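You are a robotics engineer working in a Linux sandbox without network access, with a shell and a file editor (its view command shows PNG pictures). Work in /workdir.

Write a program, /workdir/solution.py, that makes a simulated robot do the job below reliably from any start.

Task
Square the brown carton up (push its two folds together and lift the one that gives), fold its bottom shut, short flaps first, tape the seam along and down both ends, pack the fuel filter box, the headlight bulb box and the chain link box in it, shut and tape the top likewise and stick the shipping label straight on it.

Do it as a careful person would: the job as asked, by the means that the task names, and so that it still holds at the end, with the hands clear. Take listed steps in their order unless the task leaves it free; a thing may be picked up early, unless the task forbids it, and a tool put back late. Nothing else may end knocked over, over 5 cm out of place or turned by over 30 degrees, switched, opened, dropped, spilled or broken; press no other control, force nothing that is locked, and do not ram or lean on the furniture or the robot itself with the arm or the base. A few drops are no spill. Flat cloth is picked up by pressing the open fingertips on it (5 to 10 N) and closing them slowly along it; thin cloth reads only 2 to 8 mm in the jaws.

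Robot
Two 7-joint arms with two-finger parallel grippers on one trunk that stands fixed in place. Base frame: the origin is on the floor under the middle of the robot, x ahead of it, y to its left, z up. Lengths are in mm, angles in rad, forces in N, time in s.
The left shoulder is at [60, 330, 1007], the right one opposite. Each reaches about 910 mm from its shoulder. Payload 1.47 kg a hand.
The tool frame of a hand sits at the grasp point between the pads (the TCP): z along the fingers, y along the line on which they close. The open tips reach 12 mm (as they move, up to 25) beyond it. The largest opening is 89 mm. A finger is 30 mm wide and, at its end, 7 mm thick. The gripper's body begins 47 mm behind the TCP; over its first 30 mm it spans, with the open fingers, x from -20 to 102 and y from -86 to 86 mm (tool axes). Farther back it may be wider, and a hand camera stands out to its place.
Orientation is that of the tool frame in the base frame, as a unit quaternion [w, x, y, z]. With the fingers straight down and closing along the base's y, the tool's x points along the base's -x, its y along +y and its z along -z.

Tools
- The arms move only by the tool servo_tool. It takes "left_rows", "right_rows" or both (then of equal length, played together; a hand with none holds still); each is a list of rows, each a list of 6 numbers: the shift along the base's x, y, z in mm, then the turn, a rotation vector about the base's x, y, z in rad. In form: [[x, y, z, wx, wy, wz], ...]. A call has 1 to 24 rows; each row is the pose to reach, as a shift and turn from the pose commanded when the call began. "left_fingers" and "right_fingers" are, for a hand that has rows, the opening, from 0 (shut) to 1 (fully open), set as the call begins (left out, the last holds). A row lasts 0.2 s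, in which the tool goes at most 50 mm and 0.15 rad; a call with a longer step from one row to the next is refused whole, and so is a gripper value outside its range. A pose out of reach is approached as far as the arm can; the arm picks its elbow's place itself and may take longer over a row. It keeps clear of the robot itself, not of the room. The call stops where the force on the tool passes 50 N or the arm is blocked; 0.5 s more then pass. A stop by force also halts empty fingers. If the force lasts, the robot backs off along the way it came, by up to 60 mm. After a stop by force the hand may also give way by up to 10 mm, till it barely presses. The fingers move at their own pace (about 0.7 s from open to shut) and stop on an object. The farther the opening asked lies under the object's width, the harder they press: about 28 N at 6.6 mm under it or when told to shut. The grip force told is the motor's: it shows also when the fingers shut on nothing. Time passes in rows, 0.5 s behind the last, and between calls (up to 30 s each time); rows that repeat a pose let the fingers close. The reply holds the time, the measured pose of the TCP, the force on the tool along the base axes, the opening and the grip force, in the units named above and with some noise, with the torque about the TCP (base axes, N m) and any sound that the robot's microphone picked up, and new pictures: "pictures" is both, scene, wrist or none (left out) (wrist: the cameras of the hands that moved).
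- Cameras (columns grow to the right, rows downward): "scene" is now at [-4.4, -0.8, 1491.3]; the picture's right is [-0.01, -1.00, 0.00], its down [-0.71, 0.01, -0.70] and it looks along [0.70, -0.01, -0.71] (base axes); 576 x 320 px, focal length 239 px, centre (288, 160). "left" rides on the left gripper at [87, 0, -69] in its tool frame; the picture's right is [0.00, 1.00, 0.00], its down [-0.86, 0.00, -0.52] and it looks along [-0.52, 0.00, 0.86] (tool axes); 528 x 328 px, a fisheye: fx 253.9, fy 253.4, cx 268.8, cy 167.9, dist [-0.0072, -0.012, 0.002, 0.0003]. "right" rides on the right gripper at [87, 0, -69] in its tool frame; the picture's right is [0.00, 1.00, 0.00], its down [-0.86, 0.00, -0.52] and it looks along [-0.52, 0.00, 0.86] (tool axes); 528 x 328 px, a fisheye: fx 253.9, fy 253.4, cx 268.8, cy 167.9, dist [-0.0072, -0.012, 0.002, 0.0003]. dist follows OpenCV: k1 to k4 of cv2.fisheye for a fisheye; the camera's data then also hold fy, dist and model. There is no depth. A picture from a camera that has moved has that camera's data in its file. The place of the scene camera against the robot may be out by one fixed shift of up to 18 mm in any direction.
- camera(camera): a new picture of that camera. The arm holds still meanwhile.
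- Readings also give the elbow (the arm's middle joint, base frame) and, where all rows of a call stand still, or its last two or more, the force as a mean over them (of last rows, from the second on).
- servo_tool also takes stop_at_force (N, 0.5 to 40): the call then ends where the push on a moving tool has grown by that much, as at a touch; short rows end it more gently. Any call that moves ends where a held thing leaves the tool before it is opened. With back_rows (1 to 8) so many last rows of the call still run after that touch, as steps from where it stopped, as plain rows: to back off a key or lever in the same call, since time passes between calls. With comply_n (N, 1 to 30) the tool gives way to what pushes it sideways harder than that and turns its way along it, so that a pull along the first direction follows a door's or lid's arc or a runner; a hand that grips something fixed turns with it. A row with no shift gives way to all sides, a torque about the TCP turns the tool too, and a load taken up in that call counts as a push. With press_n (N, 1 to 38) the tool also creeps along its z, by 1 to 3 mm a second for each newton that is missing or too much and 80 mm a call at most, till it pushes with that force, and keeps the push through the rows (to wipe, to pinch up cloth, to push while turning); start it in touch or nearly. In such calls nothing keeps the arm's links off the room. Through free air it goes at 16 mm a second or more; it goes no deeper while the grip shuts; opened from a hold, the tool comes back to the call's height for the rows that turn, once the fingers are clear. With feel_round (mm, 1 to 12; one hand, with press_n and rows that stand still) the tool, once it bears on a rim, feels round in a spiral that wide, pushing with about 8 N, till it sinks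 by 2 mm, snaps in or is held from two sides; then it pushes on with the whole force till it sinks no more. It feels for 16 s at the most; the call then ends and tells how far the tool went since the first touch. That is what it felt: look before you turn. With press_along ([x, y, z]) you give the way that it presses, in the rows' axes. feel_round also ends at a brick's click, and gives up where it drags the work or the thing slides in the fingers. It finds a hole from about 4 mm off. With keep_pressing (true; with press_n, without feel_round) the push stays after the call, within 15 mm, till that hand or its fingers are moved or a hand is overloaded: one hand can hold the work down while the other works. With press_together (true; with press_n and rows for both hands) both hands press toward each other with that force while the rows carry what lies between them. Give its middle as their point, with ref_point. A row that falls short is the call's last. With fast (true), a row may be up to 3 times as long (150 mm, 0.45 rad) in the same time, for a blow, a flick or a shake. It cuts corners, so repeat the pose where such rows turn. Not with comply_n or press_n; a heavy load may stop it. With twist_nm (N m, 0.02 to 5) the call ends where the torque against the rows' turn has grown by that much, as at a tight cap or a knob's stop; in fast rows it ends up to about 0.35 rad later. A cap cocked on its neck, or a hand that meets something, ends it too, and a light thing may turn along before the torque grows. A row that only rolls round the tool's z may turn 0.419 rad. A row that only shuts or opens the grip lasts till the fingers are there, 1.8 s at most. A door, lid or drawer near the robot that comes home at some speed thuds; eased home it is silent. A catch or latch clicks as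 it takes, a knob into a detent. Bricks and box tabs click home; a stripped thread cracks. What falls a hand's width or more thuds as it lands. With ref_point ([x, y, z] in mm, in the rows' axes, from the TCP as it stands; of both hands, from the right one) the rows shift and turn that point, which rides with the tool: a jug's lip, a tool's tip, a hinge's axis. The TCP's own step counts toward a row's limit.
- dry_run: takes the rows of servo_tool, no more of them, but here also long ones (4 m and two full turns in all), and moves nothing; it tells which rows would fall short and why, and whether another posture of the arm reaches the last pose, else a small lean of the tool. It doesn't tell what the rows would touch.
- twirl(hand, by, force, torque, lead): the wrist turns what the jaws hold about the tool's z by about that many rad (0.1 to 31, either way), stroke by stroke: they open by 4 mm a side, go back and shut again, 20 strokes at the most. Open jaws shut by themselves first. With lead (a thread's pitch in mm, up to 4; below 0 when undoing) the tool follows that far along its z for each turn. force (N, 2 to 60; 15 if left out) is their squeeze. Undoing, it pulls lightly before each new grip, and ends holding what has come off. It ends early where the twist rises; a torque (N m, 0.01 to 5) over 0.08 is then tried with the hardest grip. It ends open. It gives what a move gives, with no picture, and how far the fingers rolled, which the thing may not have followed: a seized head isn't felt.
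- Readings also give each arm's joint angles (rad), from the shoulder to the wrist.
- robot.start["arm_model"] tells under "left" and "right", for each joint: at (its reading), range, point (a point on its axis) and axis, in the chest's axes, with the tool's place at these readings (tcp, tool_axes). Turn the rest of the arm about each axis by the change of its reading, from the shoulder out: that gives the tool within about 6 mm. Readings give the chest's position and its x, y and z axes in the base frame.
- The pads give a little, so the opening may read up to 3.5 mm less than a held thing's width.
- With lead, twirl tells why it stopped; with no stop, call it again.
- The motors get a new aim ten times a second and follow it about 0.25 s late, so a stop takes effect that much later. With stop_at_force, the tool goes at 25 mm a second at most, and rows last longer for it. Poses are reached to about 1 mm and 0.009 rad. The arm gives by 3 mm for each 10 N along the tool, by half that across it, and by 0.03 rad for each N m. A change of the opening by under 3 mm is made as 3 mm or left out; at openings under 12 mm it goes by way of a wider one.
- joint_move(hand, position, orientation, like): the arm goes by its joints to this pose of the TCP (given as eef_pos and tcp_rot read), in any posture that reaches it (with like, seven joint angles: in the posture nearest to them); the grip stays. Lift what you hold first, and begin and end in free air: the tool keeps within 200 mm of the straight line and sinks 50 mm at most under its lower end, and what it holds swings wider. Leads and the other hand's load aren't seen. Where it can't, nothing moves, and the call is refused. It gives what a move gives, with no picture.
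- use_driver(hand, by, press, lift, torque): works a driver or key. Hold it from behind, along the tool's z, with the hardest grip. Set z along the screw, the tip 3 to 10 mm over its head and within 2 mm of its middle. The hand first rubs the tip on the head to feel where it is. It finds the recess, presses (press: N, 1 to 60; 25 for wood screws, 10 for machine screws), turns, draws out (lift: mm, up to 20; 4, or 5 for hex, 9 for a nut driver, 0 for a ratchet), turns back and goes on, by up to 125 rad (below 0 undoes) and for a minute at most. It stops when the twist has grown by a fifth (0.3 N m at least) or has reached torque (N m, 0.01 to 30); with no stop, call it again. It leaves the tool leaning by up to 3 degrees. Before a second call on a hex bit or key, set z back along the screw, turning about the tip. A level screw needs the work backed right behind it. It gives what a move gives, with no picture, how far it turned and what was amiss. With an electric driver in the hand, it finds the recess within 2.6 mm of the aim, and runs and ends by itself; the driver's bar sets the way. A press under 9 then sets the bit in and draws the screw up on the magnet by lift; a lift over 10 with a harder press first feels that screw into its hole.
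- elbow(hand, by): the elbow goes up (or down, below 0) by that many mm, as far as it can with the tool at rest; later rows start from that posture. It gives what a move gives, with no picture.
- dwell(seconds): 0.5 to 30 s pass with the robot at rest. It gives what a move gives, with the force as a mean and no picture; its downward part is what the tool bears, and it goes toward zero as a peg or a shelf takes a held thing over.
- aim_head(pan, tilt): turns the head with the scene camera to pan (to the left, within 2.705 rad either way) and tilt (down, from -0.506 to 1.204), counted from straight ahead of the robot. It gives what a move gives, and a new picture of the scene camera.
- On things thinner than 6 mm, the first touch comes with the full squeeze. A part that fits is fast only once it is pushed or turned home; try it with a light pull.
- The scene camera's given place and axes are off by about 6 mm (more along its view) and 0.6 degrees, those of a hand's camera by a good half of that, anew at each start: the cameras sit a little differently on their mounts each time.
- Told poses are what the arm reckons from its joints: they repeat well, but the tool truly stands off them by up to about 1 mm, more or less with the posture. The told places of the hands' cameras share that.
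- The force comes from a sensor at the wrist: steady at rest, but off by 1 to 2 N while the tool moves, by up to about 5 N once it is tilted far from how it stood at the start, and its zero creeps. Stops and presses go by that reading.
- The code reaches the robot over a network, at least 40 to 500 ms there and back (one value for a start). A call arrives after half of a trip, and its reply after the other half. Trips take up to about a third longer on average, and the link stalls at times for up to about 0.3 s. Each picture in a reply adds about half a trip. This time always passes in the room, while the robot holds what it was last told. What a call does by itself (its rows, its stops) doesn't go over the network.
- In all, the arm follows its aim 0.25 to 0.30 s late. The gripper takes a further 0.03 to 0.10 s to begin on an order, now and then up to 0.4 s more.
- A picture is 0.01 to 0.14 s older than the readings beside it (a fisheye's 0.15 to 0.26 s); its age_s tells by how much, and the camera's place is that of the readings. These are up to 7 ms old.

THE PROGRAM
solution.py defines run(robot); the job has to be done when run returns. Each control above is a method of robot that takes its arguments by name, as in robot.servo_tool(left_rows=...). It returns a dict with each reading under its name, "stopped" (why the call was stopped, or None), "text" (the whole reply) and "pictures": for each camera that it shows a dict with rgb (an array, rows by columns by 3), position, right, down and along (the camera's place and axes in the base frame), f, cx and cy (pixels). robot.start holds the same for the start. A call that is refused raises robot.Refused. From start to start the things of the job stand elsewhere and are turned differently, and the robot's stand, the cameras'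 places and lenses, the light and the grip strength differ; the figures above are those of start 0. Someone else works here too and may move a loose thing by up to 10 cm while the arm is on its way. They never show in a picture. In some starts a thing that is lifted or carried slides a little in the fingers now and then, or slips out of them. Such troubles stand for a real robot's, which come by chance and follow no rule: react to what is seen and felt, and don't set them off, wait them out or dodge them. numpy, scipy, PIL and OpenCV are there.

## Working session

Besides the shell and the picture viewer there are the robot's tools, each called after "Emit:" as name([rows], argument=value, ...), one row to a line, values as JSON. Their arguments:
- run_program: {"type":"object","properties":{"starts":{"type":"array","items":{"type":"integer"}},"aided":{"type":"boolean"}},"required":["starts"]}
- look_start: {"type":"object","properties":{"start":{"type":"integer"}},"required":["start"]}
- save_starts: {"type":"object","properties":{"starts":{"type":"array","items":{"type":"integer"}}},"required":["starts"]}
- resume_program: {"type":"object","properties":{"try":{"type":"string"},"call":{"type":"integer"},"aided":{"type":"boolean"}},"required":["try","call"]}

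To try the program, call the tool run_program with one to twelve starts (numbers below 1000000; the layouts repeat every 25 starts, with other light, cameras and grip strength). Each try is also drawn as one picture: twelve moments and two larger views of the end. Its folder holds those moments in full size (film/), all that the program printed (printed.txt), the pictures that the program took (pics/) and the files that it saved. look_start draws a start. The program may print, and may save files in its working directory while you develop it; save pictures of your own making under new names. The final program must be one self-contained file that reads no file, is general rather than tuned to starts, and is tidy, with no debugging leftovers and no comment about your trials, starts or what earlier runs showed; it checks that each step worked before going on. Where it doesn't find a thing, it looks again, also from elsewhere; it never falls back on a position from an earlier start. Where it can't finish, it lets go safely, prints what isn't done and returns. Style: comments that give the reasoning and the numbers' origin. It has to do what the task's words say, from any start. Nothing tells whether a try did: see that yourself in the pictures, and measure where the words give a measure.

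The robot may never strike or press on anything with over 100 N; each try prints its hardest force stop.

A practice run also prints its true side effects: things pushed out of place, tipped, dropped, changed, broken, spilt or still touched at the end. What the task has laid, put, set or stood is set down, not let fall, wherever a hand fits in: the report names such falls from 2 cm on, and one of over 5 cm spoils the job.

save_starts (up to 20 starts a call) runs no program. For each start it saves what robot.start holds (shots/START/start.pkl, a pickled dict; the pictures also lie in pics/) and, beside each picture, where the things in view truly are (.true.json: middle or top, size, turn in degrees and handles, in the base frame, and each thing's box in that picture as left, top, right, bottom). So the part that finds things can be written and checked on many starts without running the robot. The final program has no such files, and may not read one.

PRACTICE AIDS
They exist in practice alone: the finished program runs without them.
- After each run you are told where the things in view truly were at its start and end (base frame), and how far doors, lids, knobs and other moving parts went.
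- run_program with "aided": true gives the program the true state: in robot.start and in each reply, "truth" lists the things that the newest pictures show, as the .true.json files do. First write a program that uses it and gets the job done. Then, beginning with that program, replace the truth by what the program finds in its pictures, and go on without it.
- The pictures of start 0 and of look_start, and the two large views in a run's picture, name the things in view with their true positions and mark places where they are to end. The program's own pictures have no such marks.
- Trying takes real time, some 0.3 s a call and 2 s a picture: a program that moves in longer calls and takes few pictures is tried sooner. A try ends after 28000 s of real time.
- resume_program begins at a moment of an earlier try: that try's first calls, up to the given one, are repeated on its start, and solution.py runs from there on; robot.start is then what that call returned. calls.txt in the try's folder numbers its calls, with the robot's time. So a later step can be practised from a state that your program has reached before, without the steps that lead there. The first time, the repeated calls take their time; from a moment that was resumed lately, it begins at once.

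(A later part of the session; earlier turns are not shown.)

```bash
cd /workdir && wc -l prog/*.py && cat -n prog/e_work.py | sed -n 1,330p
```

```text
  224 prog/a_base.py
  274 prog/b_vision.py
  283 prog/c_poses.py
  168 prog/d_arms.py
  238 prog/e_work.py
  528 prog/f_job.py
  100 prog/z_dev.py
 1815 total
     1	
     2	# ================================================================ finding things, and room to work in
     3	
     4	WORK_DEPTH = 395        # of the table's front part; behind it stand things that are no part of the job
     5	SEARCH_DISTANCE, SEARCH_REACH = 480, 330        # from so far off, a picture shows that much to either side
     6	
     7	# From where the table is searched: each hand's own half first, then the rest of what it can see.
     8	STATIONS = {LEFT: [V(610, 110, TABLE), V(560, -100, TABLE), V(680, 300, TABLE)],
     9	            RIGHT: [V(610, -380, TABLE), V(580, -620, TABLE), V(720, -500, TABLE), V(560, -120, TABLE)]}
    10	
    11	
    12	class Workplace(Arms):
    13	    """What is known of the table and the things on it."""
    14	
    15	    def __init__(self, robot):
    16	        super().__init__(robot)
    17	        self.places = {}                        # the loose things on the table, as last seen
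    18	        self.near_edge = self.left_edge = None
    19	        self.carton = self.stance = None        # once it is squared
    20	        self.hold = None                        # where the left hand holds the shut flaps down: 'seam' or 'aside'
    21	
    22	    def over(self):
    23	        """A height of the TCP at which the fingers, and a box in them, pass over everything."""
    24	        return TABLE + (self.stance.top if self.stance else LABEL_HEIGHT) + 75
    25	
    26	    def look(self, hand, target, distance):
    27	        self.travel({hand: view_pose(hand, target, distance)}, self.over(), {hand: OPEN})
    28	        return self.picture(hand)
    29	
    30	    def survey(self):
    31	        """Calibrates both hand cameras, and finds the table's edges and all things of the job."""
    32	        for hand in HANDS:
    33	            self.unwind(hand, view_pose(hand, STATIONS[hand][0], SEARCH_DISTANCE))
    34	        for hand, other, tone, names in ((LEFT, RIGHT, WOOD, [*BOXES, LABEL]), (RIGHT, LEFT, CARD, [GUN, FLAT])):
    35	            station = STATIONS[hand][0]
    36	            self.rest(other)
    37	            self.calibrate(hand, station)
    38	            pic = self.look(hand, station, SEARCH_DISTANCE)
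    39	            pic['cast'] = self.cast[hand] = colour_cast(pic, tone)
    40	            if hand == LEFT:
    41	                self.near_edge, self.left_edge = table_edges(pic, station)
    42	            for name in names:
    43	                self.locate(name, spot(pic, name, station, SEARCH_REACH))
    44	
    45	    def locate(self, name, glimpse=None):
    46	        """Looks closely where a thing was last seen, and searches the table if it isn't there."""
    47	        hand, distance = (RIGHT, 370) if name in LARGE else (LEFT, 320)
    48	        place = glimpse or self.places.get(name)
    49	        for station in [None, *STATIONS[hand]]:
    50	            if station is not None:
    51	                place = spot(self.look(hand, station, SEARCH_DISTANCE), name, station, SEARCH_REACH)
    52	            if place:       # it may be moved by 100 mm while the hand is on its way
    53	                place = spot(self.look(hand, place.p, distance), name, place.p, 120)
    54	            if place:
    55	                self.places[name] = place
    56	                return place
    57	        raise Setback(f'the {name} is nowhere to be seen')
    58	
    59	    def measure(self, *stances):
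    60	        """Looks at the carton, from two places if need be. Notes where it is and which of the stances fits best."""
    61	        if not self.hold:
    62	            self.rest(LEFT)
    63	        for aside, farther in ((0, 0), (-60, 70)):
    64	            target = self.carton.at(0, self.stance.aside + aside, self.stance.top)
    65	            pic = self.look(RIGHT, target, self.stance.distance + farther)
    66	            for reach, spread in ((25, 8), (125, 40)):      # where it was left, then where it may have been moved to
    67	                fits = [(*match(pic, stance.model, self.carton.raised(stance.top), reach, spread), stance)
    68	                        for stance in stances]
    69	                score, place, stance = max(fits, key=lambda fit: fit[0] - fit[2].least)
    70	                if score > stance.least:
    71	                    self.carton, self.stance = place.raised(-stance.top), stance
    72	                    return pic
    73	        raise Setback(f'the carton is not seen {stances[0].name}')
    74	
    75	    def blocks(self, names):
    76	        return [block for name in names if name in self.places for block in blocks_of(name, self.places[name])]
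    77	
    78	    def others(self, name):
    79	        """All that stands about one thing."""
    80	        carton = [carton_block(self.carton, self.stance)] if self.stance else []
    81	        return self.blocks(set(self.places) - {name}) + carton
    82	
    83	    def find_room(self, wish, points, stages, feet, toll=lambda place: 0):
    84	        """The place nearest to wish for some work, and the points that it needs free there; or None.
    85	
    86	        For the work at wish, points are what the carton sweeps, stages the hands' poses, and feet the points that
    87	        have to be over the table. Label and gun must be 6 mm clear, and should be 15; a box can be moved, which
    88	        counts as 50 mm of way. toll tells what else speaks against a place, also in mm.
    89	        """
    90	        poses = [item for stage in stages for item in stage.items()]
    91	        points = np.vstack([points] + [hand_points(pose, 25) for _, pose in poses])
    92	        back = Block(Place(V(self.near_edge + WORK_DEPTH + 300, 0, TABLE), 0), 300, 1000, 60)
    93	        fixed, boxes = self.blocks([LABEL, GUN]) + [back], self.blocks(BOXES)
    94	        least, best = math.inf, None
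    95	        for shift in sorted((V(x, y, 0) for x, y in itertools.product(range(-250, 251, 10), repeat=2)), key=norm):
    96	            if norm(shift) >= least:
    97	                break
    98	            if min(foot[0] for foot in feet) + shift[0] < self.near_edge:
    99	                continue
   100	            if not all(in_reach(hand, moved(pose, shift)) for hand, pose in poses):
   101	                continue
   102	            place, needed = Place(wish.p + shift, wish.yaw), points + shift
   103	            free, in_the_way = clearance(needed, fixed), sum(clearance(needed, [box]) < 10 for box in boxes)
   104	            cost = norm(shift) + 8 * max(15 - free, 0) + 50 * in_the_way + toll(place)
   105	            if free > 6 and cost < least:
   106	                least, best = cost, (place, needed)
   107	        return best
   108	
   109	
   110	# ================================================================ picking up and setting down
   111	
   112	LIFT = 80       # of a thing that is picked up; it then clears the label's stand
   113	
   114	
   115	class Handling(Workplace):
   116	    """Takes hold of the boxes and the tape gun, and puts them down again."""
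   117	
   118	    def close_in(self, hand, name, grasp, hover):
   119	        """Hovers over a thing until it is seen where it was expected: someone may have moved it meanwhile."""
   120	        for _ in range(4):
   121	            expected = self.places[name]
   122	            self.travel({hand: moved(grasp(), hover * UP)}, self.over(), {hand: OPEN})
   123	            place = spot_near(self.picture(hand), name, expected, allowance=.05)
   124	            self.places[name] = place or self.locate(name)
   125	            if place and norm(place.p - expected.p) < 8:
   126	                return
   127	        raise Setback(f'the {name} is not where it was seen')
   128	
   129	    def reach_down(self, hand, name, pose):
   130	        if self.move(hand, pose, touch=5) and self.pose(hand)[0][2] > pose[0][2] + 4:
   131	            raise Setback(f'the fingers met something above the {name}')
   132	
   133	    def confirm(self, hand, name, place, tolerance):
   134	        """A last look, from the fingers, that the thing was not moved while they came down."""
   135	        seen = spot_near(self.picture(hand), name, place, allowance=.08)
   136	        if not seen or norm(seen.p - place.p) > tolerance:
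   137	            raise Setback(f'the {name} is not at the fingers as planned')
   138	
   139	    def take(self, hand, name, widths):
   140	        """Shuts the jaws; their gap has to be one of the thing's widths, less 1.5 mm that the pads give."""
   141	        self.grip(hand, 0)
   142	        if all(abs(self.gap(hand) + 1.5 - width) > 4 for width in widths):
   143	            self.grip(hand, widths[0] + 20)
   144	            raise Setback(f'the jaws missed the {name}')
   145	        self.holding[hand] = self.aim[hand]
   146	
   147	    def lower(self, hand, pose, deeper=8):
   148	        """Lowers the held thing till it is borne; tells whether that was at the pose, or 18 mm above after a slide."""
   149	        self.wait()
   150	        borne = (self.move(hand, moved(pose, 10 * UP), touch=6)
   151	                 or self.move(hand, moved(pose, -deeper * UP), step=2, touch=3))
   152	        return borne and self.pose(hand)[0][2] - pose[0][2] < 18
   153	
   154	    def release(self, hand, gap):
   155	        self.holding[hand] = None
   156	        self.grip(hand, gap)
   157	
   158	    def put_back(self, hand):
   159	        """Sets the held thing, if any, down in its place: a box over the carton, the gun low beside it."""
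   160	        pose = self.holding[hand]
   161	        if pose:
   162	            if hand == LEFT:
   163	                self.travel({hand: moved(pose, 40 * UP)}, self.over(), **LADEN)
   164	            self.move(hand, moved(pose, 15 * UP), **LADEN)
   165	            self.lower(hand, pose)
   166	            self.release(hand, self.gap(hand) + (14 if hand == LEFT else 35))
   167	            self.shift(hand, LIFT * UP)
   168	
   169	    def box_grip(self, name, ways, margin=3):
   170	        """Of the ways (turn, tilt, grip, cant) to hold a box, the best one: (pose, opening, way), or None.
   171	
   172	        Room round the hand and play in the jaws speak for a way; a twisted wrist and a slanting hand against it.
   173	        """
   174	        box, place, blocks = BOXES[name], self.places[name], self.others(name)
   175	        best, most = None, -math.inf
   176	        for way, play in itertools.product(ways, (24, 14)):
   177	            turn, tilt, grip, cant = way
   178	            pose = box_grasp(box, Place(place.p, place.yaw + turn), tilt, grip, cant)
   179	            opening = (box.length if turn % 180 else box.width) + play
   180	            twist = abs(wrap(place.yaw + turn - heading(place.p - SHOULDER[LEFT])))
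   181	            if opening > OPEN or twist > 125 or not in_reach(LEFT, moved(pose, LIFT * UP)):
   182	                continue
   183	            points = hand_points(pose, opening)
   184	            free = clearance(points, blocks)
   185	            merit = min(free, 15) + play / 2 - twist / 20 - tilt / 10 - abs(cant)
   186	            if free > margin and points[:, 2].min() >= TABLE and merit > most:
   187	                best, most = (pose, opening, way), merit
   188	        return best
   189	
   190	    def pick_box(self, name, ways):
   191	        """Lifts a box with the left hand, and tells in which of the ways."""
   192	        def plan():
   193	            found = self.box_grip(name, ways)
   194	            if not found:
   195	                raise Setback(f'the fingers have no room at the {name}')
   196	            return found
   197	        self.rest(RIGHT)
   198	        self.close_in(LEFT, name, lambda: plan()[0], LIFT)
   199	        box, (pose, opening, way) = BOXES[name], plan()
   200	        self.move(LEFT, moved(pose, LIFT * UP), gap=opening)
   201	        self.reach_down(LEFT, name, pose)
   202	        turn, *_, cant = way
   203	        widths = [box.length] if turn % 180 else [box.width, box.height]
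   204	        self.take(LEFT, name, [width + 14 * abs(sind(cant)) for width in widths])       # canted jaws stand wider
   205	        self.shift(LEFT, LIFT * UP, step=15)
   206	        self.confirm(LEFT, name, self.places[name].raised(LIFT), 9)     # down on the table the label may hide it
   207	        return way
   208	
   209	    def park(self, name, keep_free):
   210	        """Moves a box to an open spot on the left of the table, lengthwise to the arm."""
   211	        box, blocks = BOXES[name], self.others(name)
   212	
   213	        def merit(place):       # 70 mm all round are enough for the knuckles; then the nearer to the arm the better
   214	            room = min(clearance(footprint(place, box.length / 2, box.width / 2), blocks),
   215	                       clearance(keep_free, blocks_of(name, place)))
   216	            return min(room, 70) - norm(place.p - V(500, 250, TABLE)) / 20
   217	        grid = itertools.product(np.arange(self.near_edge + 65, 690, 20), np.arange(60, self.left_edge - 50, 20))
   218	        target = max((Place(V(*xy, TABLE), 0) for xy in grid if norm(xy - SHOULDER[LEFT][:2]) > 410), key=merit)
   219	        ways = itertools.product((0, 90, 180, 270), (0, 20, 40), (0, -15), range(-24, 25, 6))
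   220	        turn, *way = self.pick_box(name, list(ways))
   221	        self.holding[LEFT] = box_grasp(box, Place(target.p, -(turn % 180)), *way)
   222	        self.put_back(LEFT)
   223	        self.places[name] = target
   224	
   225	    def clear_away(self, points):
   226	        """Parks the boxes that stand among the points, the leftmost first; tells whether there were any."""
   227	        names = [name for name in BOXES if clearance(points, self.blocks([name])) < 10]
   228	        for name in sorted(names, key=lambda name: -self.places[name].p[1]):
   229	            self.park(name, points)
   230	        return bool(names)
   231	
   232	    def let_go(self):
   233	        """Frees the hands without dropping or dragging anything; only a hand that holds the flaps down stays."""
   234	        for hand in (RIGHT,) if self.hold else (RIGHT, LEFT):
   235	            for action in (self.put_back, self.rest):
   236	                with contextlib.suppress(Setback, self.robot.Refused):
   237	                    action(hand)
   238	
```

```bash
cd /workdir && cat -n prog/f_job.py | sed -n 40,80p && cat -n prog/f_job.py | sed -n 205,528p
```

```text
    40	        places = [swung(flat, end, angle * part) for part in (0, .5, 1)]
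    41	        swept = np.vstack([footprint(place, RIM + 5, FOLD + 5) for place in places])
    42	        stages = [{RIGHT: swing_pose(place, end, np.sign(angle), 15)} for place in places]
    43	        return self.find_room(flat, swept, stages, [place.p - 90 * X for place in places])
    44	
    45	    def plan_flat(self, flat):
    46	        """Room to square the flat carton as it is turned, or else to turn it further: (room, end to push, angle)."""
    47	        room = abs(flat.yaw) < 33 and self.room_to_square(flat)     # turned more, it is out of the wrists' ranges
    48	        if room:
    49	            return room, 0, 0
    50	        angle = np.clip(-flat.yaw, -30, 30)
    51	        for end in (-1, 1):
    52	            room = self.room_to_swing(flat, end, angle)
    53	            if room and abs(angle) > 5:
    54	                return room, end, angle
    55	        raise Setback('there is no room to open the carton')
    56	
    57	    def drag_flat(self, flat, target):
    58	        """Fingers grip card better than the table does, but it lags by about a seventh of the way."""
    59	        pose = pressing(flat.at(z=3 * BOARD), 0, 10, OPEN)
    60	        self.travel({RIGHT: moved(pose, 12 * UP)}, self.over())
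    61	        self.bear(RIGHT, pose, 7)
    62	        self.shift(RIGHT, 1.15 * (target.p - flat.p), step=8)
    63	
    64	    def swing_flat(self, flat, end, angle):
    65	        sense = np.sign(angle)
    66	        start = swing_pose(flat, end, sense, 15)
    67	        self.travel({RIGHT: moved(start, 20 * UP)}, self.over(), {RIGHT: 0})
    68	        arc = [swing_pose(swung(flat, end, part), end, sense) for part in np.linspace(0, angle, 5)]
    69	        self.move(RIGHT, start, *arc, step=8)
    70	
    71	    def lay_out(self):
    72	        """Slides and turns the flat carton till its bottom faces the robot and both hands get at its folds."""
    73	        for _ in range(20):
    74	            self.rest(LEFT)
    75	            flat = self.locate(FLAT)
    76	            (target, needed), end, angle = self.plan_flat(flat)
    77	            half_way = Place((flat.p + target.p) / 2, flat.yaw)
    78	            if self.clear_away(np.vstack([needed, footprint(half_way, RIM, FOLD)])):
    79	                continue
    80	            if norm(target.p - flat.p) > 5:
   205	        self.measure(after)
   206	
   207	    def fold_short_flaps(self, middle):
   208	        """Both go half way together; then the left one leads, so that the right hand ends up on both."""
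   209	        def poses(left, right):
   210	            return {LEFT: left_flap_pose(middle, left), RIGHT: right_flap_pose(middle, right)}
   211	        above = {hand: moved(pose, 45 * UP) for hand, pose in poses(-12, -12).items()}
   212	        self.travel(above, self.over(), {LEFT: 0, RIGHT: OPEN})
   213	        self.descend(poses(-12, -12))
   214	        idle = self.force(RIGHT)[2]
   215	        self.path([poses(*angles) for angles in zip((0, 15, 30, 45, 60, 75, 90, 90, 90, 90),
   216	                                                    (0, 15, 30, 42, 48, 52, 56, 70, 82, 95))], step=6)
   217	        if self.force(RIGHT)[2] - idle < 1.5:
   218	            raise Setback('the short flaps are not under the fingers')
   219	
   220	    def fold_far_flap(self, middle):
   221	        """The left hand presses on its edge and draws it in by friction; then the right one takes it over."""
   222	        depths = {0: 12, 10: 12, 22: 10, 30: 8, 38: 6, 45: 5, 60: 4, 75: 4, 90: 8}      # by angle; 12 mm make 10 N
   223	        self.shift(LEFT, middle.vector(0, 40, 110))
   224	        self.move(LEFT, far_flap_pose(middle, 0, 30), far_flap_pose(middle, 0, 8))
   225	        self.move(LEFT, *(far_flap_pose(middle, a, -depth) for a, depth in depths.items() if a <= 45), step=4)
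   226	        self.shift(RIGHT, 110 * UP, step=15)        # from 45 degrees on, this flap keeps the short ones down
   227	        self.move(LEFT, *(far_flap_pose(middle, a, -depth) for a, depth in depths.items() if a > 45), step=6)
   228	        hold = pressing(middle.at(42, -5, LID), middle.yaw + 95, 50)    # with the knuckles out of the near flap's arc
   229	        self.travel({RIGHT: moved(hold, 15 * UP)}, self.over() - 30, {RIGHT: 0})
   230	        if abs(self.bear(RIGHT, hold, HOLD_DOWN)) > 2 * BOARD:
   231	            raise Setback('the far flap is not down')
   232	
   233	    def fold_near_flap(self, middle):
   234	        self.travel({LEFT: near_flap_pose(middle, -12)}, self.over() - 20, {LEFT: 48})
   235	        idle = self.force(LEFT)[2]
   236	        self.move(LEFT, *(near_flap_pose(middle, angle) for angle in range(0, 91, 15)), step=6)
   237	        if not -3 < self.bear(LEFT, near_flap_pose(middle, 90), HOLD_DOWN, idle) < 8:
   238	            raise Setback('the flaps are not shut')
   239	        self.shift(RIGHT, middle.vector(0, -60, 60))
   240	
   241	    # ------------------------------------------------------------ taping
   242	
   243	    def pick_gun(self):
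   244	        self.rest(RIGHT)
   245	        self.seat = Seat(0, GUN_TILT)
   246	        self.close_in(RIGHT, GUN, lambda: gun_grasp(self.places[GUN], self.seat), 130)
   247	        pose = gun_grasp(self.places[GUN], self.seat)
   248	        self.move(RIGHT, moved(pose, 60 * UP), gap=60)
   249	        self.reach_down(RIGHT, GUN, pose)
   250	        self.confirm(RIGHT, GUN, self.places[GUN], 7)
   251	        self.gun_home = self.places[GUN]
   252	        self.take(RIGHT, GUN, [GUN_HANDLE])
   253	
   254	    def tidy_gun(self):
   255	        """Sees that the gun is back in its place. After a slip that may take five stages."""
   256	        for _ in range(8):
   257	            if not self.gun_home:
   258	                return
   259	            self.locate(STRAY_GUN, self.places[GUN])
   260	            gun = self.places[GUN] = self.places.pop(STRAY_GUN)
   261	            pic = self.picture(RIGHT)
   262	            lie = max(LIES, key=lambda lie: match(pic, lie.model, gun, 6, 2)[0])
   263	            if lie is PLATE_DOWN and norm(gun.p - self.gun_home.p) < 20 and abs(gun.yaw - self.gun_home.yaw) < 8:
   264	                self.gun_home = None
   265	            else:
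   266	                self.fetch_gun(gun, lie)
   267	        raise Setback('the tape gun is not in its place')
   268	
   269	    def fetch_gun(self, gun, lie):
   270	        open_spot = V(self.near_edge + 185, self.carton.p[1] - 300, TABLE)      # half a gun's length is free all round
   271	        target, grasp, goal, free = fetching_plan(gun, lie, self.gun_home, open_spot)
   272	        self.rest(RIGHT)
   273	        self.travel({RIGHT: moved(grasp, 60 * UP)}, self.over(), {RIGHT: lie.widths[0] + 40})
   274	        self.reach_down(RIGHT, GUN, grasp)
   275	        self.take(RIGHT, GUN, lie.widths)
   276	        barred = clearance(np.linspace(gun.at(GUN_MIDDLE), open_spot, 20), self.others(GUN)) < 30
   277	        self.travel({RIGHT: moved(goal, 30 * UP)}, self.over() if barred else grasp[0][2] + 40, **LADEN)
   278	        self.lower(RIGHT, goal, deeper=15)
   279	        self.release(RIGHT, self.gap(RIGHT) + 45)
   280	        self.places[GUN] = target
   281	        self.move(RIGHT, free, turn=.07)        # as the hand comes upright, a tipped gun sinks off the lower finger
   282	        if self.hold:
   283	            self.keep_bearing(LEFT)
   284	
   285	    def hold_aside(self, middle):
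   286	        """Puts the left hand beside the seam, where it keeps the carton from tipping under the roller."""
   287	        *way, hold = way_aside(middle)
   288	        if self.hold:
   289	            self.shift(LEFT, middle.vector(0, 10, 35), step=15)
   290	            self.shift(LEFT, -60 * X)
   291	        self.hold = None
   292	        self.move(LEFT, *way, gap=0)
   293	        self.unwind(LEFT, way[-1], ELBOW_BACK)
   294	        self.move(LEFT, moved(hold, 12 * UP))
   295	        self.bear(LEFT, hold, HOLD_DOWN)
   296	        self.hold = 'aside'
   297	
   298	    def release_lid(self):
   299	        hold, self.hold = self.hold, None
   300	        if hold == 'aside':
   301	            self.move(LEFT, *way_aside(self.carton.raised(self.stance.middle))[::-1])
   302	
   303	    def tape(self, after):
   304	        """Fetches the gun, tapes the seam that is uppermost, and returns the gun."""
   305	        self.tidy_gun()
   306	        if not self.hold:       # a second strip, over one that fell short
   307	            self.measure(after)
   308	            self.hold_aside(self.carton.raised(after.middle))
   309	        middle = self.carton.raised(after.middle)
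   310	        self.pick_gun()
   311	        self.keep_bearing(LEFT)         # a touch of either hand makes both give way
   312	        self.carry_gun(nose_down(self.places[GUN]), moved(turned_round(self.carton), 30 * UP))
   313	        self.unwind(RIGHT, self.aim[RIGHT], ELBOW_OUT)
   314	        try:
   315	            self.roll_tape(middle)
   316	        finally:
   317	            with contextlib.suppress(Setback):      # a gun lost on the way back is fetched later
   318	                self.return_gun(middle)
   319	        self.let_go()
   320	        self.release_lid()
   321	        self.stance = after
   322	        self.check_tape()
   323	
   324	    def carry_gun(self, *goals, pace=LADEN):
   325	        """Takes the gun through its poses, turning it about its roller, and sees how it then sits in the jaws.
   326	
   327	        Its nose sinks by up to 10 degrees in a weak grip, which would put the roller 35 mm beside the seam.
   328	        """
   329	        legs = itertools.pairwise([held_gun(self.aim[RIGHT], self.seat), *goals])
   330	        way = [blend(*leg, part) for leg in legs for part in (.25, .5, .75, 1)]
   331	        self.move(RIGHT, *(gun_hand(pose, self.seat) for pose in way), **pace)
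   332	        self.seat = gun_seat(self.picture(RIGHT), self.pose(RIGHT))
   333	
   334	    def weigh_gun(self, middle):
   335	        """What the gun's weight does to the force and to the arm at both ends of its range of pitch: (idle, sag).
   336	
   337	        It ends with the roller 30 mm off the start of its stroke.
   338	        """
   339	        poses = {LOW_PITCH: on_seam(self.carton.shifted(30), -340, 50, LOW_PITCH),
   340	                 STEEP_PITCH: on_seam(middle, -150, -10, STEEP_PITCH)}
   341	        idle, sag = {}, {}
   342	        for pitch, pose in poses.items():
   343	            self.carry_gun(on_seam(self.carton, -200, 50, 85), pose)
   344	            idle[pitch], sag[pitch] = self.force(RIGHT), self.pose(RIGHT)[0] - self.aim[RIGHT][0]
   345	            if self.seat.slide > 15 or self.seat.tilt > 58:     # else the jaws get pried open, or the wrist runs out
   346	                raise Setback('the tape gun has slid in the jaws')
   347	        return idle, sag
   348	
   349	    def roll_tape(self, middle):
   350	        """Rolls the tape on by feel, and cuts it."""
   351	        idle, sag = self.weigh_gun(middle)
   352	        error = -8 * Y      # of the carton's and the roller's places, as felt so far; at first on the safe side
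   353	
   354	        def hand_pose(point, pitch):
   355	            return moved(gun_hand(on_seam(middle, *(point + error)[1:], pitch), self.seat), -at_pitch(sag, pitch))
   356	
   357	        def roll_to(point, normal, pitch):
   358	            """Tape takes hold from 4 N on. On the walls the lever is long, and much more would pry the jaws open."""
   359	            newtons, give = np.interp(normal[2], [0, 1], [5.3, 7.5]), at_pitch(ROLLER_GIVE, pitch)
   360	            for _ in range(10):
   361	                self.move(RIGHT, hand_pose(point - newtons * give @ normal, pitch), step=4, turn=.06)
   362	                force = (self.force(RIGHT) - at_pitch(idle, pitch)) @ Rz(middle.yaw) * (Y + UP)
   363	                felt = unit(force + 2 * normal)     # the surface's true normal in touch, the planned one in free air
   364	                excess, onward = force @ felt - newtons, np.cross(felt, X)
   365	                error[:] += np.clip(.7 * excess * (felt @ give @ felt), -3, 3) * felt
   366	                if normal @ onward > sind(25):      # the plan has turned a corner that the roller is still short of
   367	                    error[:] += 2 * onward
   368	                elif force @ felt > 4.4 and excess < 4:
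   369	                    return
   370	            raise Setback('the roller lost the carton')
   371	
   372	        self.heard = ''
   373	        for point, normal, pitch in tape_stroke():
   374	            if point[1] == 0:
   375	                error[1] -= ROLLER_PLAY
   376	            roll_to(point, normal, pitch)
   377	            if point[1] == TAPE_HOLDS and self.hold == 'seam':
   378	                if 'rip' not in self.heard:
   379	                    raise Setback('no tape is heard coming off the roll')
   380	                self.hold_aside(middle)
   381	                roll_to(point, normal, pitch)
   382	        self.heard = ''
   383	        for pitch in (46, 50, 54):      # raising the handle brings the blade to the tape
   384	            self.move(RIGHT, hand_pose(point - 5 * normal, pitch), turn=.05)
   385	            if 'snap' in self.heard:
   386	                return
   387	
   388	    def return_gun(self, middle):
   389	        """Takes the gun from anywhere on its stroke outward, over the carton, down beside it, and to its place."""
   390	        if not self.holding[RIGHT]:
   391	            return
   392	        roller, axes = held_gun(self.aim[RIGHT], self.seat)
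   393	        (_, y, z), handle = (roller - middle.p) @ Rz(middle.yaw), -axes[:, 0] @ Rz(middle.yaw)
   394	        if y > -140:
   395	            y, pitch = min(1.17 * y, 140), max(heading(handle[1:]), 55)
   396	            self.carry_gun(on_seam(middle, y, z + 30, pitch), pace={'step': 12})
   397	            if y > -125:
   398	                self.carry_gun(on_seam(middle, y, 100, pitch), on_seam(middle, -200, 100, 85))
   399	        self.carry_gun(on_seam(self.carton, -200, 70, 85))
   400	        self.carry_gun(turned_round(self.carton), nose_down(self.gun_home))
   401	        self.holding[RIGHT] = gun_grasp(self.gun_home, self.seat)
   402	
   403	    def check_tape(self):
   404	        """Looks at the seam from above and from both ends, as glare can hide the tape in any one view."""
   405	        pics = [self.measure(self.stance)]
   406	        middle, tails = self.carton.raised(self.stance.middle), []
   407	        for hand in (RIGHT, LEFT):
   408	            pics.append(self.look(hand, middle.at(0, SIDE[hand] * 290), 250))
   409	            tails += [taped(pics[-1], middle, SIDE[hand] * (HALF_L + BOARD), z) for z in (36, 18)]
   410	        seam = [any(taped(pic, middle, y, LID) for pic in pics) for y in range(-90, 91, 30)]
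   411	        if not all(seam + tails):
   412	            raise Setback('the tape does not run along the seam and down both ends')
   413	
   414	    # ------------------------------------------------------------ packing
   415	
   416	    def contents(self):
   417	        """For each slot, the boxes that are seen in it; 250 square mm are a tenth of the smallest one's top."""
   418	        pic = self.measure(TOP_OPEN)
   419	
   420	        def seen(box, slot):
   421	            return colour_area(pic, box.colour, self.carton.shifted(y=slot.y).raised(50), (HALF_W - 5, 45)) > 250
   422	        return {slot: [name for name, box in BOXES.items() if seen(box, slot)] for slot in SLOTS}
   423	
   424	    def pack(self, name):
   425	        contents = self.contents()
   426	        if name not in itertools.chain(*contents.values()):     # it may be in already, after slipping from the fingers
   427	            self.put_in(name, contents)
   428	            if name not in itertools.chain(*self.contents().values()):
   429	                raise Setback(f'the {name} is not seen in the carton')
   430	        del self.places[name]
   431	
   432	    def put_in(self, name, contents):
   433	        """Sets a box on the floor of the carton if a slot is free, or else on a box that leaves it the height."""
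   434	        box = BOXES[name]
   435	        floors = {slot: FLOOR + sum(BOXES[other].height for other in contents[slot]) for slot in SLOTS}
   436	        slot = min(SLOTS, key=lambda slot: (floors[slot] > FLOOR, floors[slot] + box.height > CEILING))
   437	        ways = [(turn, slot.tilt, slot.grip, 0) for turn in (0, 180)]
   438	        if not self.box_grip(name, ways, 7):        # as it lies, it can't be held the way that the slot needs
   439	            self.park(name, footprint(self.carton, HALF_W, HALF_L))
   440	        self.pick_box(name, ways)
   441	        *way_in, goal = (slot_pose(self.carton, box, slot, floor) for floor in (205, 190, 145, 100, floors[slot]))
   442	        self.travel({LEFT: way_in[0]}, self.over(), step=30)
   443	        if self.move(LEFT, *way_in[1:], touch=6) or not self.lower(LEFT, goal, deeper=floors[slot] + 1):
   444	            raise Setback(f'the {name} does not come to rest where it should')
   445	        self.release(LEFT, min(self.gap(LEFT) + 6, WIDEST_GAP))
   446	        self.shift(LEFT, 30 * UP, step=8)
   447	        self.move(LEFT, *way_in[::-1], gap=30, step=20)
   448	
   449	    # ------------------------------------------------------------ labelling
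   450	
   451	    def pick_label(self):
   452	        """Pinches the label's free end with the left hand, and peels it up from its stand."""
   453	        self.rest(RIGHT)
   454	        skew = pinch_skew(self.locate(LABEL), self.carton)
   455	        self.travel({LEFT: (LEVEL[0], REST[LEFT][1])}, self.over())
   456	        self.unwind(LEFT, self.aim[LEFT])
   457	        self.move(LEFT, (LEVEL[0], LEVEL[1] @ Rz(90)), LEVEL)
   458	        self.close_in(LEFT, LABEL, lambda: label_approach(self.places[LABEL], skew)[0], 96)
   459	        label = self.places[LABEL]
   460	        before, *over_end = label_approach(label, skew)
   461	        self.move(LEFT, moved(before, 80 * UP), gap=30)
   462	        self.reach_down(LEFT, LABEL, before)
   463	        self.move(LEFT, *over_end, step=8)
   464	        self.grip(LEFT, 0)
   465	        self.move(LEFT, label_grasp(label, LABEL_HEIGHT + 40, 75, skew), step=4)
   466	        self.shift(LEFT, 100 * UP, step=20)
   467	        if spot_near(self.picture(LEFT), LABEL, label, allowance=.1):
   468	            raise Setback('the label is still on its stand')
   469	        self.label_skew = skew
   470	        self.move(LEFT, LEVEL, STEEP, step=25, turn=.1)
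   471	
   472	    def stick_label(self):
   473	        """Lays the label on the carton, square to its edges.
   474	
   475	        Its free end droops and lands first. The held end sticks to the lower finger, so the right hand pins the label
   476	        to the carton while the left one slides off.
   477	        """
   478	        self.measure(TOP_TAPED)
   479	        if self.label_skew is None:
   480	            self.pick_label()
   481	        target, skew = label_target(self.carton), self.label_skew
   482	
   483	        def held(above, back=0):
   484	            return label_grasp(target.shifted(-back), TOP_TAPED.top + above, 70, skew)
   485	        self.move(LEFT, STEEP, held(110), held(70), step=20, turn=.1)
   486	        self.travel({RIGHT: label_pat(target, 110, 40)}, self.over(), {RIGHT: 30})
   487	        free_end = target.shifted(25).raised(TOP_TAPED.top + 45)
   488	        if colour_area(self.picture(RIGHT), 'white', free_end, (15, 30)) < 700:     # of 1800 square mm
   489	            self.label_skew = None
   490	            raise Setback('the label is not in the fingers')
   491	        self.move(LEFT, held(14), step=6)
   492	        self.move(RIGHT, label_pat(target, 30, 25))
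   493	        self.move(RIGHT, label_pat(target, 30, -7), step=8)
   494	        self.move(LEFT, held(18), gap=13)
   495	        self.label_skew = None
   496	        self.move(LEFT, held(18, 36), step=6)
   497	        self.move(LEFT, held(80, 70), STEEP)
   498	
   499	    def press_label(self):
   500	        """The fingers grip too well to rub it down, so they pat it: softly, and long enough for the lagging arm."""
   501	        target = label_target(self.carton)
   502	        heights = 8, 4, 0, -3, -6, -6, -6, 8, 8
   503	        pats = [label_pat(target, along, above) for along in range(48, -50, -19) for above in heights]
   504	        self.move(RIGHT, label_pat(target, 30, 8), *pats, step=20)
   505	        self.move(RIGHT, label_pat(target, 0, 60), label_pat(target, 80, 100))
   506	        score, place = match(self.picture(RIGHT), label_model(TOP_TAPED.top), target, 35, 15)
   507	        if score < MODELS[LABEL][1] or abs(wrap(place.yaw - target.yaw)) > 5:
   508	            raise Setback('the label is not seen lying straight on the carton')
   509	
   510	
   511	def run(robot):
   512	    job = Job(robot)
   513	    steps = job.steps()
   514	    for number, (name, step, *arguments) in enumerate(steps):
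   515	        for _ in range(TRIES):
   516	            try:
   517	                step(*arguments)
   518	                break
   519	            except (Setback, robot.Refused) as why:
   520	                print(f'Could not {name}: {why}')
   521	                job.let_go()
   522	        else:
   523	            with contextlib.suppress(Setback, robot.Refused):
   524	                job.release_lid()
   525	            job.let_go()
   526	            print('Not done: ' + '; '.join(step[0] for step in steps[number:]))
   527	            return
   528	    print('The carton is packed, taped and labelled.')
```

```bash
cd /workdir && cat prog/z_dev.py && cat tmp/after177.txt && cat tools/verify.py
```

```text
# ================================================================ DEV HARNESS
import pickle, base64, sys, traceback, time, zlib
np.set_printoptions(precision=1, suppress=True, linewidth=250)
_log = open('log.txt', 'w')
def log(*a): print(*a, file=_log, flush=True)
def _f(v, n=0): return ','.join('%.*f' % (n, x) for x in v)
class Spy:
    def __init__(s, robot, n): s.r = robot; s.start = robot.start; s.Refused = robot.Refused; s.n = n; s.last = dict(robot.start); s.job = None; s.recs = []
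    def __getattr__(s, name):
        def f(**kw):
            fr = sys._getframe(1); chain = []
            while fr:
                if fr.f_code.co_name not in ('call', 'path', 'move', 'shift', '<lambda>', 'run', '<module>') and fr.f_code.co_filename == __file__: chain.append('%s:%d' % (fr.f_code.co_name, fr.f_lineno))
                fr = fr.f_back
            chain += ['dev:0'] * 2
            try: rep = getattr(s.r, name)(**kw)
            finally: s.n += 1
            s.last.update(rep); d = s.last
            T = {t['name'].replace('brown carton ', ''): t for t in rep.get('truth') or []}
            o = ' '.join('%s%.0f' % (''.join(w[0] for w in n.split()), t['now']) for n, t in sorted(T.items()) if abs(t.get('now', 0)) > 1.5 and n not in ('back wall', 'right wall'))
            c = T.get('brown carton')
            if c: o += ' C %s y%.0f t%.0f' % (_f(c['centre']), c['yaw'], c['tilt'])
            if chain[0].startswith(('put_in', 'lower', 'release', 'park', 'take', 'carry')) or chain[1].startswith(('put_in', 'lower', 'release', 'park')): o += ''.join(' %s %s y%.0f t%.0f' % (n[:2], _f(T[n]['centre']), T[n]['yaw'], T[n]['tilt']) for n in BOXES if n in T and norm(V(*T[n]['centre'])[:2] - d['left_eef_pos'][:2]) < 70)
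            g = T.get('red tape gun')
            if g and any(x.startswith('tidy_gun') for x in chain): o += ' GUN %s y%.0f t%.0f' % (_f(g['handles'][0]), g['yaw'], g['tilt'])
            hands = [h for h in HANDS if h + '_rows' in kw or kw.get('hand') == h or kw.get('camera') == h]
            txt = ''
            for h in HANDS:
                F = V(*d[h + '_force'])
                if h in hands: txt += ' %s[%s|F %s|g%.0f]' % (h[0].upper(), _f(d[h + '_eef_pos']), _f(F, 1), d[h + '_finger_gap'])
                elif norm(F) > 4: txt += ' %s[F %s]' % (h[0], _f(F))
                q = V(*d[h + '_joint angles'])
                if h in hands and (abs(q[[0, 2, 4, 6]]).max() > 2.95 or q[5] < -1.55 or q[3] > 2.75): txt += ' !q ' + _f(q, 1)
                if h + '_rows' in kw and not rep['stopped']:
                    e = norm(V(*d[h + '_eef_pos']) - s.job.aim[h][0] - kw[h + '_rows'][-1][:3])
                    if e > 6 + norm(F): txt += ' !short %.0f q %s' % (e, _f(q, 1))
            st = rep.get('stopped')
            if o == getattr(s, 'o', None): o = ''
            else: s.o = o
            dull = chain[0].split(':')[0] in ('wait', 'picture', 'travel', 'unwind') and '!' not in txt and not st and not rep.get('heard') and all(norm(d[h + '_force']) < 6 for h in hands)
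            who = [c for c in chain if c.split(':')[0] not in ('wait', 'picture', 'travel', 'look', 'grip', 'rest')][0]
            log('.' if dull else '', s.n, who, chain[0][:4] if chain[0] != who else '', txt, o, 'heard ' + str(rep['heard']) if rep.get('heard') else '', ('touch' if 'as was asked' in st else '!STOP ' + st[:150]) if st else '')
            s.recs.append((s.n, chain, {k: v for k, v in d.items() if k not in ('pictures', 'truth', 'arm_model')}, T))
            if name == 'camera': pickle.dump((rep['pictures'][kw['camera']], T, s.recs[-1][2], dict(s.job.mount)), open('p%03d.pkl' % s.n, 'wb'))
            s.T = T
            return rep
        return f
_match = match
def match(pic, model, guess, reach, spread):
    score, place = _match(pic, model, guess, reach, spread)
    name = next((n for n, m in MODELS.items() if any(x is model for x in m[0])), None) or next((s.name for s in (TUBE, TOP_OPEN, TOP_SHUT, TOP_TAPED, ON_SIDE) if s.model is model), '?') + ' z%.0f' % (guess.p[2] - TABLE)
    log('.' if reach > 300 else '', '# match', name, '%.2f' % score, _f(place.p[:2], 1), '%.1f' % place.yaw, 'moved', _f((place.p - guess.p)[:2], 1))
    return score, place
_taped = taped
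def taped(pic, middle, y, z):
    f = lambda xs: np.median(tones(pic, V([middle.at(x, y, z) for x in xs])) @ V(0, 1, -1))
    print('%.2f' % (f(range(-14, 15, 2)) - f([s * x for s in (-1, 1) for x in range(40, 66, 3)])), file=_log, end=' tape\n' if z == 18 else ' ')
    return _taped(pic, middle, y, z)
_area = colour_area
def colour_area(pic, colour, *a):
    v = _area(pic, colour, *a); print(colour, v, file=_log, end=' area\n' if colour in ('green', 'white') else ' '); return v
_seat = gun_seat
def gun_seat(pic, pose):
    t = time.time(); s = _seat(pic, pose); log('# seat', s, '%.1fs' % (time.time() - t)); return s
def snap(job, hand, p, R):
    job.travel({hand: (p, R)}, job.over()); job.picture(hand)
def run(robot):
    state = pickle.loads(zlib.decompress(base64.b64decode(DEV['state']))) if DEV.get('state') else None
    spy = Spy(robot, state['n'] if state else 0); job = spy.job = Job(spy)
    def unpack(v):
        if isinstance(v, dict): return {k: unpack(x) for k, x in v.items()}
        if isinstance(v, str) and v.startswith('Stance '): return next(s for s in globals().values() if isinstance(s, Stance) and s.name == v[7:])
        return Place(v[1], v[2]) if isinstance(v, tuple) and len(v) == 3 and isinstance(v[0], str) and v[0] == 'Place' else v
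    def pack(v):
        if isinstance(v, dict): return {k: pack(x) for k, x in v.items()}
        if isinstance(v, Seat): return None
        if isinstance(v, Stance): return 'Stance ' + v.name
        return ('Place', v.p, v.yaw) if isinstance(v, Place) else v
    if state: job.__dict__.update(unpack(state['job']))
    try:
        for i, (name, step, *args) in enumerate(job.steps()):
            if i < DEV['first']: continue
            pickle.dump({'n': spy.n, 'job': pack({k: v for k, v in job.__dict__.items() if k not in ('robot', 'readings', 'first_pics')})}, open('state%d.pkl' % i, 'wb'))
            if i > DEV['last']: log('== END before', i, 'call', spy.n); break
            log('== STEP', i, name, 'call', spy.n, '%.0fs' % spy.last['clock'])
            for attempt in range(DEV['tries']):
                try: step(*args); break
                except (Setback, robot.Refused) as why:
                    log('!! SETBACK', name, why); print('SETBACK', name, str(why)[:100])
                    spy.camera(camera='scene')
                    if DEV['tries'] > 1: job.let_go()
            else: return
        if DEV.get('after'): exec(DEV['after'], globals(), {'job': job, 'spy': spy})
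    except Exception:
        log(traceback.format_exc()); print('EXC', traceback.format_exc()[-300:])
    finally:
        if DEV['last'] < 13: spy.camera(camera='scene'); robot.aim_head(pan=2.6, tilt=0)
        pickle.dump(spy.recs, open('recs.pkl', 'wb'))
job.rest(RIGHT)
job.travel({RIGHT:(V(470,-450,835),ori(0))},job.over(),{RIGHT:0})
for i in range(3):
    job.shift(RIGHT,-25*UP,step=2,touch=3); job.shift(RIGHT,12*UP); job.wait(3); job.keep_bearing(LEFT); log("# off",job.pose(LEFT)[0],job.pose(LEFT)[0]-job.aim[LEFT][0],job.force(LEFT),np.degrees(turn_between(job.aim[LEFT][1],job.pose(LEFT)[1])))
def cut(full=tape_stroke):
    globals()['tape_stroke']=full
    yield from full()[:11]
    raise Setback('cut')
globals()['tape_stroke']=cut
try: job.tape(TOP_TAPED)
except Setback as e: log('# off',e); job.let_go()
job.tape(TOP_TAPED)
"""verify.py RUN: per start: bottom L,R | contents | top L,R | label"""
import sys,glob,os,cv2,numpy as np,json
rows=[]
for d in sorted(glob.glob('/workdir/runs/%s*'%sys.argv[1])):
    fs=sorted((int(os.path.basename(f).split('_')[0]),f) for f in glob.glob(d+'/pics/*.png'))
    J=lambda f: json.load(open(f[:-4]+'.json'))
    ends=[(i+1,fb,fc) for i,((a,fa),(b,fb),(c,fc)) in enumerate(zip(fs,fs[1:],fs[2:])) if 'right' in fa and 'right' in fb and 'left' in fc and c-b<=4 and a>200 and abs(J(fb)['position'][2]-J(fc)['position'][2])<25]
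    (i0,br,bl),(i1,tr,tl)=ends[0],ends[-1]
    lastleft=max(i for i in range(i0+2,i1) if 'left' in fs[i][1])
    c=lambda f,x0,x1,y0,y1,w: cv2.resize(cv2.imread(f)[y0:y1,x0:x1],(w,180))
    ims=[c(bl,348,528,0,180,180),c(br,0,190,30,220,180),c(fs[lastleft+1][1],100,440,0,240,255),c(tl,348,528,0,180,180),c(tr,0,190,30,220,180),c(fs[-3][1],60,460,0,280,257)]
    row=np.hstack(ims); cv2.putText(row,'%s (%d)'%(d[-3:],len(ends)),(2,170),0,.6,(255,255,255),2); rows.append(row)
cv2.imwrite('/workdir/tmp/m.png',np.vstack(rows[:6])); cv2.imwrite('/workdir/tmp/m2.png',np.vstack(rows[6:]))
```

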